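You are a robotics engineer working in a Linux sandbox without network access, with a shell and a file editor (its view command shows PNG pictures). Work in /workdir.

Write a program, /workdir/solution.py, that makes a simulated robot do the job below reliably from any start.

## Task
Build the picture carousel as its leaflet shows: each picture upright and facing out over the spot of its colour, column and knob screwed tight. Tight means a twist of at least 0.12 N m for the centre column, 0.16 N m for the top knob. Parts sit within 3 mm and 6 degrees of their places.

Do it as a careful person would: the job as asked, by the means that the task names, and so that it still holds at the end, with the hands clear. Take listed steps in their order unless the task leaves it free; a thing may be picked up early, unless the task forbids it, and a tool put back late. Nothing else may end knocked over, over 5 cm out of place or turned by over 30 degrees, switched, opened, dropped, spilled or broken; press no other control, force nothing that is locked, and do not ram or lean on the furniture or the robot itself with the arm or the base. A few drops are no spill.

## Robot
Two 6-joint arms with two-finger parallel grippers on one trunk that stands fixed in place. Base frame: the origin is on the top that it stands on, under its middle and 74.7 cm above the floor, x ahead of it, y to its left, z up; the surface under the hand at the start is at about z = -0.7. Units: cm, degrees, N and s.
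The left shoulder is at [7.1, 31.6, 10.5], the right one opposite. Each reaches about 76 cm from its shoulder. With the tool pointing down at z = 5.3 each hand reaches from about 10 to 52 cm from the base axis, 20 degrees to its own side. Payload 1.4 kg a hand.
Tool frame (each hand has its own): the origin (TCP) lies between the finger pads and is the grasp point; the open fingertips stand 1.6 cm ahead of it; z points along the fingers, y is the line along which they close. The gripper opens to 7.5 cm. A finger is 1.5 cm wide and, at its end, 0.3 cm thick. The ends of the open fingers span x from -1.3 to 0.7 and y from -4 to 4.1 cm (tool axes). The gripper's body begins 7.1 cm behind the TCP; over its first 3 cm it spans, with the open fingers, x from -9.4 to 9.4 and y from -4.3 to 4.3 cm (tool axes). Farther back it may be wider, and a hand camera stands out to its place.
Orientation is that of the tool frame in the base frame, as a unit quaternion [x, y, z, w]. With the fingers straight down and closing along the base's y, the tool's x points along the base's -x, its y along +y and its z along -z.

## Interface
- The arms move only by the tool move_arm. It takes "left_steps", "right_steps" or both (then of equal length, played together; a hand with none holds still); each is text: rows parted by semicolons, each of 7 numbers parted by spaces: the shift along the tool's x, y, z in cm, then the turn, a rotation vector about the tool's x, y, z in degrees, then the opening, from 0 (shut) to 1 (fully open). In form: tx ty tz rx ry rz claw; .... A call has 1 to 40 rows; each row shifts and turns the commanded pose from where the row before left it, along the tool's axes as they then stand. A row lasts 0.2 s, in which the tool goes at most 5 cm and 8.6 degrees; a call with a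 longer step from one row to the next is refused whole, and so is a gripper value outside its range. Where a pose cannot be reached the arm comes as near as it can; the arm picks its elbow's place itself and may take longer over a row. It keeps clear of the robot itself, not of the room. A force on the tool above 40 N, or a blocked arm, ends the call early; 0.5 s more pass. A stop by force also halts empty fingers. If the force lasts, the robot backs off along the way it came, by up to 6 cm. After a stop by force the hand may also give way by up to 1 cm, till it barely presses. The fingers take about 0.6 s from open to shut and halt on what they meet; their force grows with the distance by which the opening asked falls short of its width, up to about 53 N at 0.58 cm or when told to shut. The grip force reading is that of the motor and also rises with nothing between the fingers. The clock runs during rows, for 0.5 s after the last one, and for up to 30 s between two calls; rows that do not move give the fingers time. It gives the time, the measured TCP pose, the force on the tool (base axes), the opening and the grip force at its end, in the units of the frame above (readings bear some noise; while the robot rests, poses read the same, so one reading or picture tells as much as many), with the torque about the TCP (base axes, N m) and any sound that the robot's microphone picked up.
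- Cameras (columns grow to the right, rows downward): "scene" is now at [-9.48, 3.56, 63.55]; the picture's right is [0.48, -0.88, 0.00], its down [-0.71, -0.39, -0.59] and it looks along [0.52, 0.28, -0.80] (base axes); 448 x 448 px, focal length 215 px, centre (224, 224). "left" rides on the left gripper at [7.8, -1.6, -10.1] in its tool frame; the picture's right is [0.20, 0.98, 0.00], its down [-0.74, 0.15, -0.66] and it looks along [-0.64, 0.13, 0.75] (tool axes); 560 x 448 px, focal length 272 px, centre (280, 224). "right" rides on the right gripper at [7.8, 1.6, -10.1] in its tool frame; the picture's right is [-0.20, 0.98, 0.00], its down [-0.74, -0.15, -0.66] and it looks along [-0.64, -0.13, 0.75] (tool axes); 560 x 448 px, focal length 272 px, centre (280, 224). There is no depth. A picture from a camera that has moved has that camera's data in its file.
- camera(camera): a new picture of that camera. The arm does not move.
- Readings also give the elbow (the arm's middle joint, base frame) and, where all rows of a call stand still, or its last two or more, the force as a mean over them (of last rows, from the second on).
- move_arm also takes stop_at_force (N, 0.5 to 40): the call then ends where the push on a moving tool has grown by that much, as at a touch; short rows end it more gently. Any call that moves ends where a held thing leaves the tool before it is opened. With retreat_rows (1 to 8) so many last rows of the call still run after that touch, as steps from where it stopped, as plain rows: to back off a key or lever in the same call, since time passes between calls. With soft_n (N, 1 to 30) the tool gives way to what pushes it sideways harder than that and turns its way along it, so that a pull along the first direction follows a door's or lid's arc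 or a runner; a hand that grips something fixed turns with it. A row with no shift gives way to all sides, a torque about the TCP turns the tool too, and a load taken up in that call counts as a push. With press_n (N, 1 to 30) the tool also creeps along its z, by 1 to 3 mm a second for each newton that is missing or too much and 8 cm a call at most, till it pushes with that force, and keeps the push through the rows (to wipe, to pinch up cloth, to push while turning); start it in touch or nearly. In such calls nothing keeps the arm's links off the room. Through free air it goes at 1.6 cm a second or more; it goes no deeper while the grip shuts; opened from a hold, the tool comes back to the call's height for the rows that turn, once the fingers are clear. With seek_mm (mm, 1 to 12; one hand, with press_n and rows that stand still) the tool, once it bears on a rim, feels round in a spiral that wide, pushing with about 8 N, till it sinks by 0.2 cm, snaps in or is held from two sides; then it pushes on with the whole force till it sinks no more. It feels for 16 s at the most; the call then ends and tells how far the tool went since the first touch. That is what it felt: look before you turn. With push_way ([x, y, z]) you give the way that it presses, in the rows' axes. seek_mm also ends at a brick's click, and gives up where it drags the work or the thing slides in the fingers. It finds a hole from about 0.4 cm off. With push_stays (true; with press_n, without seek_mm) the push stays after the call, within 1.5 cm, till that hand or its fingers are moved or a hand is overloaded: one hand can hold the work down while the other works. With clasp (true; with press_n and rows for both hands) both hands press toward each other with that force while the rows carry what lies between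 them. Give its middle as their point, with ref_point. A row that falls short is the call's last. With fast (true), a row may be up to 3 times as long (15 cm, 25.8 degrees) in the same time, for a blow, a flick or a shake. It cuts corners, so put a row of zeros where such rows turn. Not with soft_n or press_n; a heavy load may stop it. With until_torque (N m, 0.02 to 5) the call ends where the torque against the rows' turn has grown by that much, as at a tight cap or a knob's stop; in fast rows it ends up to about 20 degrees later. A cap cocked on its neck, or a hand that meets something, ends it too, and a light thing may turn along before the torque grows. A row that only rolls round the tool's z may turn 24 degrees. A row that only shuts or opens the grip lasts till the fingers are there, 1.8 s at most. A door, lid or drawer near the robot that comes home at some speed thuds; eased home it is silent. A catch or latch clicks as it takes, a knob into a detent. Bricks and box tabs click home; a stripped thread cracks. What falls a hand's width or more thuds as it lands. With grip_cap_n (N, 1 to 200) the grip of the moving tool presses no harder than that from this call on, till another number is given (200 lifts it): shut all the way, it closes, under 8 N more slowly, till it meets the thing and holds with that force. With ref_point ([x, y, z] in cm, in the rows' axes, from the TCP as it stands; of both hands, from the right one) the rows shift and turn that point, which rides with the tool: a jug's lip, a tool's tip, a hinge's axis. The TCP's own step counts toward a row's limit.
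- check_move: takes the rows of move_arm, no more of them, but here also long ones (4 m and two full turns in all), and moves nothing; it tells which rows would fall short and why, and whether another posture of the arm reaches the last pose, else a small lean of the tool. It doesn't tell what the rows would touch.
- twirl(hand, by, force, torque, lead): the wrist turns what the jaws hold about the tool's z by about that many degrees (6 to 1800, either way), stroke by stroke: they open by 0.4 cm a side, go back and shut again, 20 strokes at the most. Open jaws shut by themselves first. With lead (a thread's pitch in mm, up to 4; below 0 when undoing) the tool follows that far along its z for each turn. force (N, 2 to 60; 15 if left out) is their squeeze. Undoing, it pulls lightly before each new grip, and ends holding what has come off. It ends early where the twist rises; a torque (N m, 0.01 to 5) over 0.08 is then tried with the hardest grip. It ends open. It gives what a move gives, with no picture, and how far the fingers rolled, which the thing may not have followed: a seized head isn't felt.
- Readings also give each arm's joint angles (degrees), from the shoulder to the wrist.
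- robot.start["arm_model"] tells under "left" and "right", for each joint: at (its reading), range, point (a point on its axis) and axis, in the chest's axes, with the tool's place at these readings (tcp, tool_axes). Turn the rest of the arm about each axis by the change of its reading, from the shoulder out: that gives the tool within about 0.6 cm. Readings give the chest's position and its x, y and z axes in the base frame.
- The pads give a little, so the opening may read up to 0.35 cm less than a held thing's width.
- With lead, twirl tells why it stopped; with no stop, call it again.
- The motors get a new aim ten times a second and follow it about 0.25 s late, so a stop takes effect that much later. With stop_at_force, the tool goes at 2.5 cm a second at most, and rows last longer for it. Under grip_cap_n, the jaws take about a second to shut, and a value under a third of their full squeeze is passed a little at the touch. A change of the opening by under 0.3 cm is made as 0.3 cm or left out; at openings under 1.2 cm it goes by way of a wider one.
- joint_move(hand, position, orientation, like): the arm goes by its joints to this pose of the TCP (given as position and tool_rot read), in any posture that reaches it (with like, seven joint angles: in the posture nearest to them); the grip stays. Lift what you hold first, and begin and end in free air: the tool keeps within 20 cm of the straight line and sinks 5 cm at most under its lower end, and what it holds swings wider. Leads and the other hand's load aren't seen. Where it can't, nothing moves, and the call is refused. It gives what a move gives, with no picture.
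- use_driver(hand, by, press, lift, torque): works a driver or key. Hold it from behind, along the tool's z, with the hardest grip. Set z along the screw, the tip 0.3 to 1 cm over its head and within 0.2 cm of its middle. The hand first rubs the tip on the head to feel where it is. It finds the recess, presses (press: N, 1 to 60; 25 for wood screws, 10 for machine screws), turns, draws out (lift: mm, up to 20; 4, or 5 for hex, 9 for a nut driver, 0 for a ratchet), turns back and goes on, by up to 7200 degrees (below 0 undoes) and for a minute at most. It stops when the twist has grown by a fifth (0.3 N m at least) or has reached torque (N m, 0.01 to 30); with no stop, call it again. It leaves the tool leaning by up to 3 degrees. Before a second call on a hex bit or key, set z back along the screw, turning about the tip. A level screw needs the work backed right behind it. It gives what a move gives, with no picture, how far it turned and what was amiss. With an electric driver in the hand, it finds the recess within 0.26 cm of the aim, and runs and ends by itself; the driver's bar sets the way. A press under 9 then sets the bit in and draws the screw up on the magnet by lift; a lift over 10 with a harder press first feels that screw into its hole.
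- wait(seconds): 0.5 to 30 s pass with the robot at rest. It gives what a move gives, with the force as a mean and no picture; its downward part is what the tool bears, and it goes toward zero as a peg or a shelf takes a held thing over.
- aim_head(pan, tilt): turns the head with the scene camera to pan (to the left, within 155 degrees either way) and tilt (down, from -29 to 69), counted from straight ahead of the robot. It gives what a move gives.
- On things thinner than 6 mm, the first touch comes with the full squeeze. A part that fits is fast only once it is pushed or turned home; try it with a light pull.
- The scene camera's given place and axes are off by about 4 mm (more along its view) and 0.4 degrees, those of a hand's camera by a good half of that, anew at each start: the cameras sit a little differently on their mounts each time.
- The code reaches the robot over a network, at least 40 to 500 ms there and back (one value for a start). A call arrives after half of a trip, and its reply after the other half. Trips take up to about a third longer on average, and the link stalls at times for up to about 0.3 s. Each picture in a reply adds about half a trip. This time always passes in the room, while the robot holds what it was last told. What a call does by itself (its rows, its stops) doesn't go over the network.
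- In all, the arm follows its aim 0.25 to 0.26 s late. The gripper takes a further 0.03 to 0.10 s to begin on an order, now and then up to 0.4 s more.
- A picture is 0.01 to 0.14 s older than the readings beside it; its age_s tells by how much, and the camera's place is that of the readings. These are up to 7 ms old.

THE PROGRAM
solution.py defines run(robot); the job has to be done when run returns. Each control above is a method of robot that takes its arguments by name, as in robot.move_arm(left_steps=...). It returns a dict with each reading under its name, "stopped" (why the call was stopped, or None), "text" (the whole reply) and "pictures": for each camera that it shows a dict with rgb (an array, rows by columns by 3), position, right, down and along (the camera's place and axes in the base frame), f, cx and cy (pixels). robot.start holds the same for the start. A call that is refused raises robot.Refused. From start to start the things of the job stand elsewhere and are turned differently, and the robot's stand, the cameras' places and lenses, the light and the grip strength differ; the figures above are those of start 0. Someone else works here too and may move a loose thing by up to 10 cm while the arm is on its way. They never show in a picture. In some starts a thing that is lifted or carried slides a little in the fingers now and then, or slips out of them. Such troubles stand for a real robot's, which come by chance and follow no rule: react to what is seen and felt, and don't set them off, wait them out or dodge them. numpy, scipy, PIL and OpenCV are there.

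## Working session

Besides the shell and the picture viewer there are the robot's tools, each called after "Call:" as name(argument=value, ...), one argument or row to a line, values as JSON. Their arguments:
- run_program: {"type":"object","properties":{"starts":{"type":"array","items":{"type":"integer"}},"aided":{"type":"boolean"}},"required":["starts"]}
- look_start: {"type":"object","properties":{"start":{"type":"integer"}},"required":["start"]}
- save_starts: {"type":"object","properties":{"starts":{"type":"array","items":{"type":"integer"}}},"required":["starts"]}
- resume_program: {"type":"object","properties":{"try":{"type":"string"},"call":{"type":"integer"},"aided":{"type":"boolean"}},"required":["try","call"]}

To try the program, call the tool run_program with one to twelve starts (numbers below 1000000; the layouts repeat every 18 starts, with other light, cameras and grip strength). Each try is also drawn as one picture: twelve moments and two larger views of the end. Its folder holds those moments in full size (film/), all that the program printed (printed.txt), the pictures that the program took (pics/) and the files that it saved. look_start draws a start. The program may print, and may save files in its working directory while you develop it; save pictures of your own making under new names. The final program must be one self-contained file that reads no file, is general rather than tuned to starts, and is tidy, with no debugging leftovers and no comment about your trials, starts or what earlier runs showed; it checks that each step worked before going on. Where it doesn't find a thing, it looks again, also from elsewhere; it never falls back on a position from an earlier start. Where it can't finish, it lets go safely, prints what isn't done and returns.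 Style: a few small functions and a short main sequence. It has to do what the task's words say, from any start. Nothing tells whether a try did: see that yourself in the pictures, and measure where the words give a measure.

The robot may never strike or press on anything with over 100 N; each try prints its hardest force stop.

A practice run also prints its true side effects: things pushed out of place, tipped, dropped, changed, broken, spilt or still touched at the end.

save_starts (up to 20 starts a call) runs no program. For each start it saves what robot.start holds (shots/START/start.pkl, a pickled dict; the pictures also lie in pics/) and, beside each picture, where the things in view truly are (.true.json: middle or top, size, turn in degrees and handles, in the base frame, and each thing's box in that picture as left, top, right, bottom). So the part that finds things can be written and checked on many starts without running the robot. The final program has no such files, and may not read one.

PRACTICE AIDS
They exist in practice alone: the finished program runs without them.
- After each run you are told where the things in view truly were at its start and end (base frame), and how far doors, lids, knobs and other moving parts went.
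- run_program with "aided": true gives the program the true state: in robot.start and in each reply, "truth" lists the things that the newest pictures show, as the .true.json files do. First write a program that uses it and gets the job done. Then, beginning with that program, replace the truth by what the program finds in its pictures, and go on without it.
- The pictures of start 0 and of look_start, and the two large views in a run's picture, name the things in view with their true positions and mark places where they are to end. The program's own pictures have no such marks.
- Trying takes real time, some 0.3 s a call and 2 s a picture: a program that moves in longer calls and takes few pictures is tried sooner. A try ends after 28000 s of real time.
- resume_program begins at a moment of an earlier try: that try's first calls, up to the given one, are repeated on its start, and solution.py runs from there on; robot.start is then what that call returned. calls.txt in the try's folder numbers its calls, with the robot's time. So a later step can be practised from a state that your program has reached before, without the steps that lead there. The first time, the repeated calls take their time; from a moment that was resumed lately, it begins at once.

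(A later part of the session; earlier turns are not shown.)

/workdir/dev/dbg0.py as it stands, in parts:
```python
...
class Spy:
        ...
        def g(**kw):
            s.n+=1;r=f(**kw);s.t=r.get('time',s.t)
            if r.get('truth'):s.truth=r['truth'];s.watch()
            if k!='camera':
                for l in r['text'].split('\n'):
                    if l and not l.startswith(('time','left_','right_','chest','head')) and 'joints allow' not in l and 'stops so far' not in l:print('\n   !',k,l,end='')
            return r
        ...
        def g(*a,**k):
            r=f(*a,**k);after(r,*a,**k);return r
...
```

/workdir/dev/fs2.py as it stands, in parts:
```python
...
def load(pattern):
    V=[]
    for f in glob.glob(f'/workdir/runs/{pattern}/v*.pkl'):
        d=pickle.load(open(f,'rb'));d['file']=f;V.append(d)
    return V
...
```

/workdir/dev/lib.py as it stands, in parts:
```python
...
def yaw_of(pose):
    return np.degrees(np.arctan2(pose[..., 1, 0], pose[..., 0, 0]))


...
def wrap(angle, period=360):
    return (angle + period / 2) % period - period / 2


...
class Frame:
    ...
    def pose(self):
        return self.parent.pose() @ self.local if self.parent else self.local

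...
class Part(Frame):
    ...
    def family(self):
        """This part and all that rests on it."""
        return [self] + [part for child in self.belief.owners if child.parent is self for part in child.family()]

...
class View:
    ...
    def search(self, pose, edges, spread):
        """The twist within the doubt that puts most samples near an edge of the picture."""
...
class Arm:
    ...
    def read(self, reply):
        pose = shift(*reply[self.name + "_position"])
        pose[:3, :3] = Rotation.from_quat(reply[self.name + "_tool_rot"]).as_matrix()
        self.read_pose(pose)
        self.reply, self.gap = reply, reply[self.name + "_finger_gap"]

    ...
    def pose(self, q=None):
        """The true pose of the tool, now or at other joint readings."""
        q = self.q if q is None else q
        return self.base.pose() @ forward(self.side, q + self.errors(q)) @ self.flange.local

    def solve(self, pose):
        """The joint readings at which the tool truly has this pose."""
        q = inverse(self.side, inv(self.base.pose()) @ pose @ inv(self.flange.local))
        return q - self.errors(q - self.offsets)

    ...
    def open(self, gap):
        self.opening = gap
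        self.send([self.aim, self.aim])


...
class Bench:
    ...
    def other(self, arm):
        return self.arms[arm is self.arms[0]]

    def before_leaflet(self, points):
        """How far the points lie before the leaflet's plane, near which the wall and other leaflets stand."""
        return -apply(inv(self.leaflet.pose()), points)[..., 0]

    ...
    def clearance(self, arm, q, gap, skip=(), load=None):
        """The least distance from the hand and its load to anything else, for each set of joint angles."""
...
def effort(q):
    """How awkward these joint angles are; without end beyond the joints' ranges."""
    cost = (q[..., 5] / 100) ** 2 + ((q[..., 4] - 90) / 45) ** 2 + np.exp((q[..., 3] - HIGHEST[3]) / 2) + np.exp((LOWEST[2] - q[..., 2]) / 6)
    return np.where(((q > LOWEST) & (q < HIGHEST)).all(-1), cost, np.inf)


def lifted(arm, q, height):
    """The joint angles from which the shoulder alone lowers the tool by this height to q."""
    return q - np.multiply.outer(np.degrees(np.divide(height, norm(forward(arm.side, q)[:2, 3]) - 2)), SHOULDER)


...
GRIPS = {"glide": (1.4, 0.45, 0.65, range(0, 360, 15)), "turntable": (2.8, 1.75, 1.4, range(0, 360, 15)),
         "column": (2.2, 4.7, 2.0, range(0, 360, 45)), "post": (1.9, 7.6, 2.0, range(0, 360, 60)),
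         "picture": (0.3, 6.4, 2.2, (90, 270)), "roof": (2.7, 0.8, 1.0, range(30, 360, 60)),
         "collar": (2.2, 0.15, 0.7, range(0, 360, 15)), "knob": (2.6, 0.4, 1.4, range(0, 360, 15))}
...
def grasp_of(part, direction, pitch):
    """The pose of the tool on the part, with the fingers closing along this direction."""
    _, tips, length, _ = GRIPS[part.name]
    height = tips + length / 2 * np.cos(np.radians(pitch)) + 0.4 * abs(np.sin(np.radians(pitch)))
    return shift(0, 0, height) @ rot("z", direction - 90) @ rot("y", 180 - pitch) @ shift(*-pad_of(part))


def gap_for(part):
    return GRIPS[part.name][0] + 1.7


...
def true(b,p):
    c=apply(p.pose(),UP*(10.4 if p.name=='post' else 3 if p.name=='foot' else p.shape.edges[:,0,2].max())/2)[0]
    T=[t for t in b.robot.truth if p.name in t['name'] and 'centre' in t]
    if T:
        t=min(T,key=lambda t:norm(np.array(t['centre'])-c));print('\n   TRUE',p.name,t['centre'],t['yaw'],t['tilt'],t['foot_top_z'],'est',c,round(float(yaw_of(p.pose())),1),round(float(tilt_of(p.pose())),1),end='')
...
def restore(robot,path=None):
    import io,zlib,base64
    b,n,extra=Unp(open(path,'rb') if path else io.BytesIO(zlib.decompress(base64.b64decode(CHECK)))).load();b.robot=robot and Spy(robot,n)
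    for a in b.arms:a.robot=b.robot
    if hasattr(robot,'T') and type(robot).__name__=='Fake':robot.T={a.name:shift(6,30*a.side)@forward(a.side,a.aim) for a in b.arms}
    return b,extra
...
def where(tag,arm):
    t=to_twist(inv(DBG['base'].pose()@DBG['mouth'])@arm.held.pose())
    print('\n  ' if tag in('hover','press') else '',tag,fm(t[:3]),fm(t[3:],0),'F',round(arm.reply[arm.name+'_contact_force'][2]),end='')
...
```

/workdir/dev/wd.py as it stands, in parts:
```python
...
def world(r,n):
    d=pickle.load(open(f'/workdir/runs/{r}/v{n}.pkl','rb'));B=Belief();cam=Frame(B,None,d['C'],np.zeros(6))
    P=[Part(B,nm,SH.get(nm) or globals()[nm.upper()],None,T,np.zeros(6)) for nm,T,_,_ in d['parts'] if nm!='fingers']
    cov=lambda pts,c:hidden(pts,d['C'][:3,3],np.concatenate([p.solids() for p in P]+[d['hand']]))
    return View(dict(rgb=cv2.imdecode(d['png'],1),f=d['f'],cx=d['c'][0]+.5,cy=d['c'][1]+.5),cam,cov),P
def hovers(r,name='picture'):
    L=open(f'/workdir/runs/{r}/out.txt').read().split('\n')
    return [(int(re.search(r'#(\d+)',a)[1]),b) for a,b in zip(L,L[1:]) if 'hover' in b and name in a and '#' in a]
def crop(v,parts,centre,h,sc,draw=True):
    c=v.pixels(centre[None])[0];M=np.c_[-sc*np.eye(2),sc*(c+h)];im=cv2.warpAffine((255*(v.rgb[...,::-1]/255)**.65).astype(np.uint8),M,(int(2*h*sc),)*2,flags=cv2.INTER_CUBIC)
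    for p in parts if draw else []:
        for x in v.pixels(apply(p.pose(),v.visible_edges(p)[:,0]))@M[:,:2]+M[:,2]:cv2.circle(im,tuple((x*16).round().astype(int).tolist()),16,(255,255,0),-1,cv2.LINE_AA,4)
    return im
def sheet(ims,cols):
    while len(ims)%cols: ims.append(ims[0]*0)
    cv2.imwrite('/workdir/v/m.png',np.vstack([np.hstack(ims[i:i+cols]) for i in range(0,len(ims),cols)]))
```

```bash
cd /workdir; grep -o 'column [^,]*' runs/032_start4/out.txt | head; grep -hoE '( s[0-9]+/[^ ]*)+' runs/032_start{5,7}/out.txt; cd dev; python3 - <<'E'
from lib import *
import glob,json
f=sorted(glob.glob('/workdir/runs/032_start4/c[0-9]*.pkl'),key=lambda x:int(x.split('/c')[-1][:-4]))[-1]
b,_=restore(None,f)
for p in b.looks:print(p.name,p.pose()[:3,3],yaw_of(p.pose()).round())
print(b.before_leaflet(b.column.pose()[:3,3]))
for t in json.load(open(glob.glob('/workdir/shots/4/pics/*scene.true.json')[0]))['things'] if 0 else []:pass
a=b.arms[0];part=b.column
direction, pitch = np.reshape(np.meshgrid(GRIPS[part.name][3], np.arange(-30, 70, 5)), (2, -1))
q=a.solve(part.pose()@grasp_of(part,direction,pitch));e=effort(q)
for i in np.where(np.isfinite(e))[0]:print(direction[i],pitch[i],e[i].round(1),b.clearance(a,lifted(a,q[i],[0,3,6]),gap_for(part),part.family()+[b.other(a)]))
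E
```

```text
column 0.47 (-2.0 -2.3 1.2 -.0 .0 -.9)
column is out of reach.
column 0.59 (-10.9 -9.1 9.1 -.0 .0 -33.6)Trying again
column is out of reach.
column 0.55 (1.6 3.4 -2.9 -.0 -.0 -4.1)Trying again
column is out of reach.
column 0.60 (.7 1.0 -.9 .0 .0 -3.9)<run_path>.Trouble: the column is out of reach
 s16/3/1:0.08
 s25/26/23:0.05 s25/26/24:0.03 s25/26/23:0.08
 s25/26/24:0.03 s25/26/23:0.04 s25/26/22:0.07 s25/26/24:0.06
 s25/26/22:0.29
 s11/3/6:0.07 s19/32/24:0.07 s19/32/24:0.08 s19/32/23:0.07 s19/32/25:0.09 s19/32/25:0.05 s19/32/24:0.12 s19/32/24:0.07 s19/32/25:0.08 s19/32/24:0.06 s19/32/26:0.11 s19/32/23:0.06
 s19/32/26:0.22
 s19/35/25:0.34
 s15/3/4:0.08 s25/26/21:0.06 s25/26/21:0.07
 s25/26/22:0.08 s25/26/21:0.03 s25/26/22:0.05 s25/26/23:0.06 s25/26/22:0.03
 s25/26/21:0.26
 s12/3/6:0.07 s19/32/24:0.11 s19/32/24:0.12
 s19/32/26:0.3
 s19/35/25:0.33
 s19/38/24:0.35
 s19/41/29:0.32
 s19/44/29:0.35
 s19/47/31:0.43
 s19/47/34:0.4
 s19/47/33:0.42
 s19/47/33:0.45
picture rack [28.97 11.94  0.  ] -3.0
turntable [27.89 29.83  2.29] -73.0
roof [14.71 73.94  0.  ] 19.0
post rack [46.56 51.1  -0.  ] -3.0
foot [27.89 29.83 -0.01] -58.0
tray [42.48 17.97 -0.  ] 4.0
column [50.14 58.33 -0.  ] -5.0
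[2.95]
90 20 0.4 [-1.09 -0.87  0.16]
135 20 0.0 [-0.53  0.31  1.04]
180 20 0.9 [0.07 0.37 1.38]
90 25 0.3 [-1.27 -0.97  0.14]
135 25 0.0 [-0.44  0.24  1.  ]
180 25 0.5 [-0.38  0.27  1.38]
90 30 0.3 [-1.56 -0.92  0.12]
135 30 0.0 [-0.52  0.09  0.94]
180 30 0.6 [-1.02  0.27  1.38]
90 35 0.4 [-1.61 -0.86  0.1 ]
135 35 0.0 [-0.47 -0.11  0.88]
180 35 0.7 [-0.9   0.04  1.39]
90 40 0.5 [-1.36 -0.82  0.07]
135 40 0.0 [-0.75 -0.34  0.82]
180 40 0.8 [-0.93 -0.63  1.06]
90 45 0.6 [-1.57 -0.75  0.04]
135 45 0.0 [-0.84 -0.43  0.61]
180 45 0.9 [-1.53 -0.43  0.42]
90 50 0.7 [-1.77 -0.78  0.  ]
135 50 0.0 [-0.92 -0.4   0.58]
180 50 1.1 [-2.53 -0.68 -0.34]
90 55 0.9 [-1.88 -0.91  0.03]
135 55 0.0 [-1.   -0.37  0.46]
180 55 1.3 [-2.54 -1.67 -0.31]
90 60 1.0 [-1.74 -1.02  0.07]
135 60 0.0 [-1.27 -0.53  0.27]
180 60 1.4 [-2.43 -2.29 -0.38]
90 65 1.1 [-1.63 -1.32  0.1 ]
135 65 0.0 [-1.12 -1.06  0.05]
180 65 1.6 [-2.34 -2.34 -1.47]
```

```bash
cd /workdir; python3 - <<'E'
import cv2,numpy as np
a=cv2.imread('runs/032_start4/o1.jpg');print(a.shape)
b=cv2.resize(a[60:260,200:450],None,fx=3.36,fy=3.36,interpolation=cv2.INTER_CUBIC)
cv2.imwrite('v/m.png',np.hstack([a,b]))
E
```

```text
(672, 672, 3)
```

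View /workdir/v/m.png

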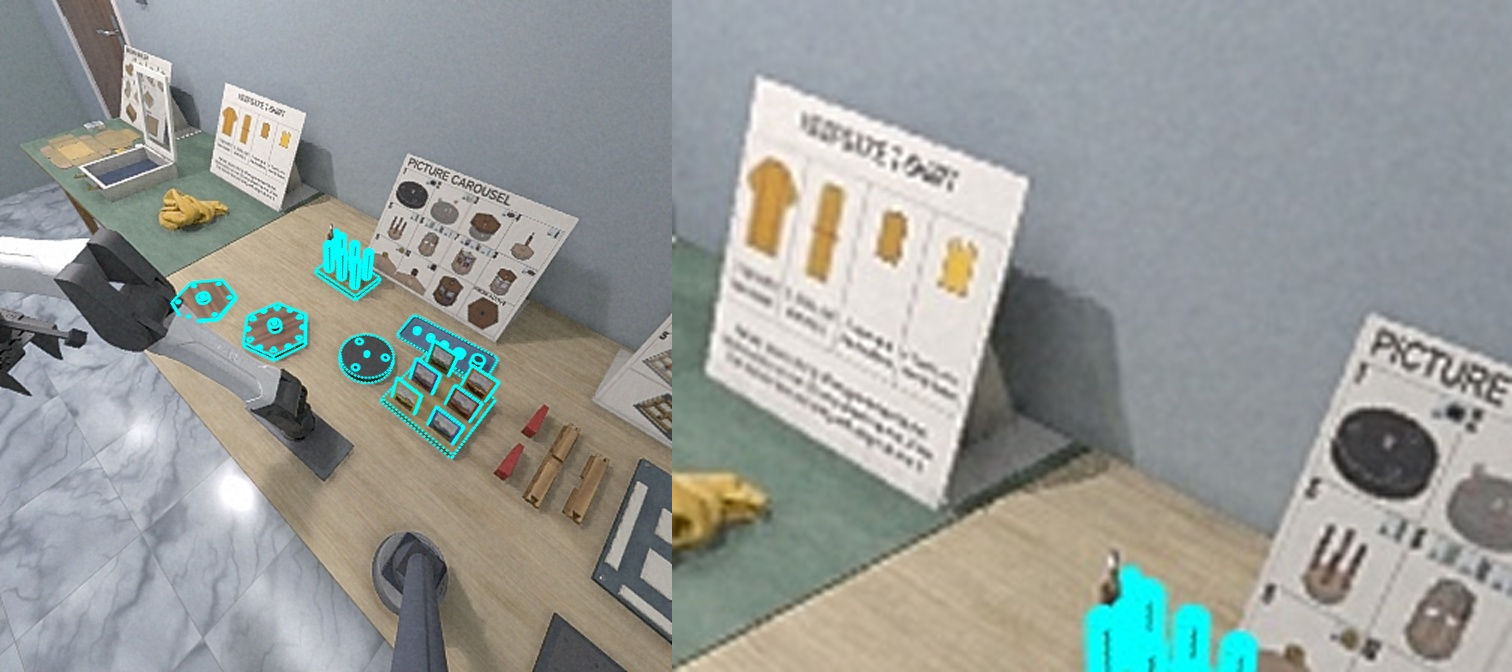

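```bash
cd /workdir; grep -E '^ *#(4[3-6]|8[3-5]|9[2-4]) ' runs/032_start5/out.txt | cut -c1-170; grep -E '^ *#(4[4-6]) ' runs/032_start3/out.txt | cut -c1-170;python3 - <<'E'
import re,glob,numpy as np,collections
D=collections.defaultdict(list)
for f in sorted(glob.glob('/workdir/runs/032*/out.txt')):
    for l in open(f):
        if l.startswith('TAKE'):name=l.split()[1]
        m=re.search(name+r' ([01]\.\d+).* z ([-\d.]+) .*DEV \(([^)]*)\)',l) if 'DEV' in l else None
        if m:D[name].append(f"{m[1][1:]}/{m[2]}/{m[3].split()[2]}")
for k,v in D.items():
    if k!='picture':print(k,' '.join(v))
E
```

```text
  #43 turntable 0.68  pad 2.73 (.10 -.07) gap 2.71
  #44 turntable 0.70 
  #45 turntable 0.67 (.6 -.2 .1 -3.2 -12.6 -4.5) ERR (-.02 -.09 .01) z 7.05 tilt 21 0
  #46 turntable 0.77  ERR (-.08 .04 .08) z 5.45 tilt 4 0
  #83 turntable 0.57 , post 0.60  ERR (-.03 .18 .37) z 4.45 tilt 6 0 m4.5 m3.8 m0.5
  #84 turntable 0.56 , post 0.70 (.2 .1 -.4 .6 -.8 -.1) ERR (.09 .04 -.08) z 2.35 tilt 3 0 m2.9 m0.9 m0.6
  #85 turntable 0.56 , post 0.66  ERR (.08 -.01 -.04) z 3.05 tilt 2 0 m1.0
  #92 post 0.81 (-.1 .0 -.0 -.1 .7 1.7)
  #93 turntable 0.58 , post 0.62 (.0 -.7 -.4 -4.8 -.3 .0) ERR (.06 .04 .05) z 3.85 tilt 0 0
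  #94 turntable 0.58 , post 0.60  ERR (.07 .03 .00) z 3.85 tilt 0 0 m8.0 m3.1 m2.3 m1.3 m1.7
  #44 turntable 0.73  pad 2.59 (-.15 .06) gap 2.72
  #45 turntable 0.74 
  #46 foot 0.83 , turntable 0.76 (.3 -.1 .0 -3.1 -5.3 .5) ERR (-.02 -.06 .02) z 6.95 tilt 17 0
glide .95/1.25/.07 .96/1.25/.07 .96/1.25/.07 .97/1.25/.05 .96/1.25/.05 .94/1.25/.02 .96/1.25/-.00 .95/1.25/.01 .95/1.25/-.01 .91/1.15/.03 .94/1.15/.05 .94/1.15/.05 .90/1.25/.06 .91/1.25/.04 .93/1.25/.03 .93/1.15/.07 .91/1.15/.06 .92/1.15/.04 .91/1.95/.77 .96/1.15/.06 .95/1.15/.02 .97/1.15/.09
turntable .81/2.35/.00 .82/2.35/.01 .80/2.25/.00 .73/2.25/-.00 .80/2.35/-.00 .80/2.25/.00 .79/2.25/-.00
post .69/0.75/.04 .66/0.75/-.02 .80/0.75/.05 .64/0.75/.10 .76/0.75/-.04 .77/0.75/.05 .80/0.85/.07 .69/0.85/.02 .82/0.85/.00 .71/0.85/.07 .55/0.85/.05 .66/0.85/.08 .69/0.75/.05 .73/0.75/.11 .68/0.85/.05 .74/0.85/.05 .62/0.85/-.05 .56/0.85/.09 .75/0.75/.04 .67/0.75/-.04 .80/0.75/-.11 .66/0.75/.04 .59/0.75/.08 .71/0.75/-.08 .65/0.75/-.01 .56/0.75/.03 .65/0.75/-.02 .56/0.75/-.04 .69/0.75/-.08 .52/0.75/.04 .74/0.75/.10 .68/0.75/.07 .71/0.75/.05 .67/0.75/.18 .78/0.75/.01 .54/0.75/.06
roof .77/11.25/.05 .78/10.65/.01 .80/11.05/.30
collar .93/13.1/.10 .67/12.4/.12 .91/12.8/.45
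```

```bash
cd /workdir/dev; python3 - <<'E'
from wd import *
for s in (1,2,3,5,7,48):
  r=f'032_start{s}';o=''
  for n,l in hovers(r)[:8]:
    d=pickle.load(open(f'/workdir/runs/{r}/v{n}.pkl','rb'));P=max([p[1] for p in d['parts'] if p[0]=='picture'],key=lambda p:p[2,3])
    arm=re.findall(r'TAKE picture \S+ \S+ (\w+)',open(f'/workdir/runs/{r}/out.txt').read().split(f'#{n} ')[0])[-1]
    v=P[:2,3]-[6,30 if arm=='left' else -30];z=float(re.search(r'dip \(\S+ \S+ (\S+)\)',l)[1])
    o+=f" {n}:{arm[0]}{norm(v):.0f}/{wrap(yaw_of(P)-np.degrees(np.arctan2(v[1],v[0])),180):.0f}{'' if z<-.7 else 'X'}"
  print(s,o)
v,P=world('032_start5',21);g=[p for p in P if p.name=='glide'];a=crop(v,[],g[1].pose()[:3,3],50,6)
v,P=world('032_start3',21);g=[p for p in P if p.name=='collar'];b=crop(v,[],g[0].pose()[:3,3],100,3)
sheet([a,b],2)
E
```

```text
1  127:l35/11 139:l36/13 151:l36/16X 154:l36/19X 156:l36/20X 170:l34/6X 172:l35/6X 174:l34/7X
2  121:l19/-21 129:l24/37 145:l21/2 153:l26/54 169:l21/3 181:l21/5X 184:l21/6X 186:l21/5X
3  119:r43/-29X 121:r43/-29X 123:r44/-29 131:l24/-1 143:l24/0 155:l24/3 167:l26/24 179:l25/7X
5  131:r34/13 143:r34/13 152:l37/25 168:r34/16 183:r34/17 197:r34/17
7  128:r32/-3 136:l38/17X 138:l38/18 156:r32/0 165:l38/19X 167:l38/19 176:r28/-39X 178:r28/-37X
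48  128:l21/24X 131:l21/26 143:l19/11 155:l19/12 167:l20/16 180:l20/18X 182:l20/17 195:l20/19
```

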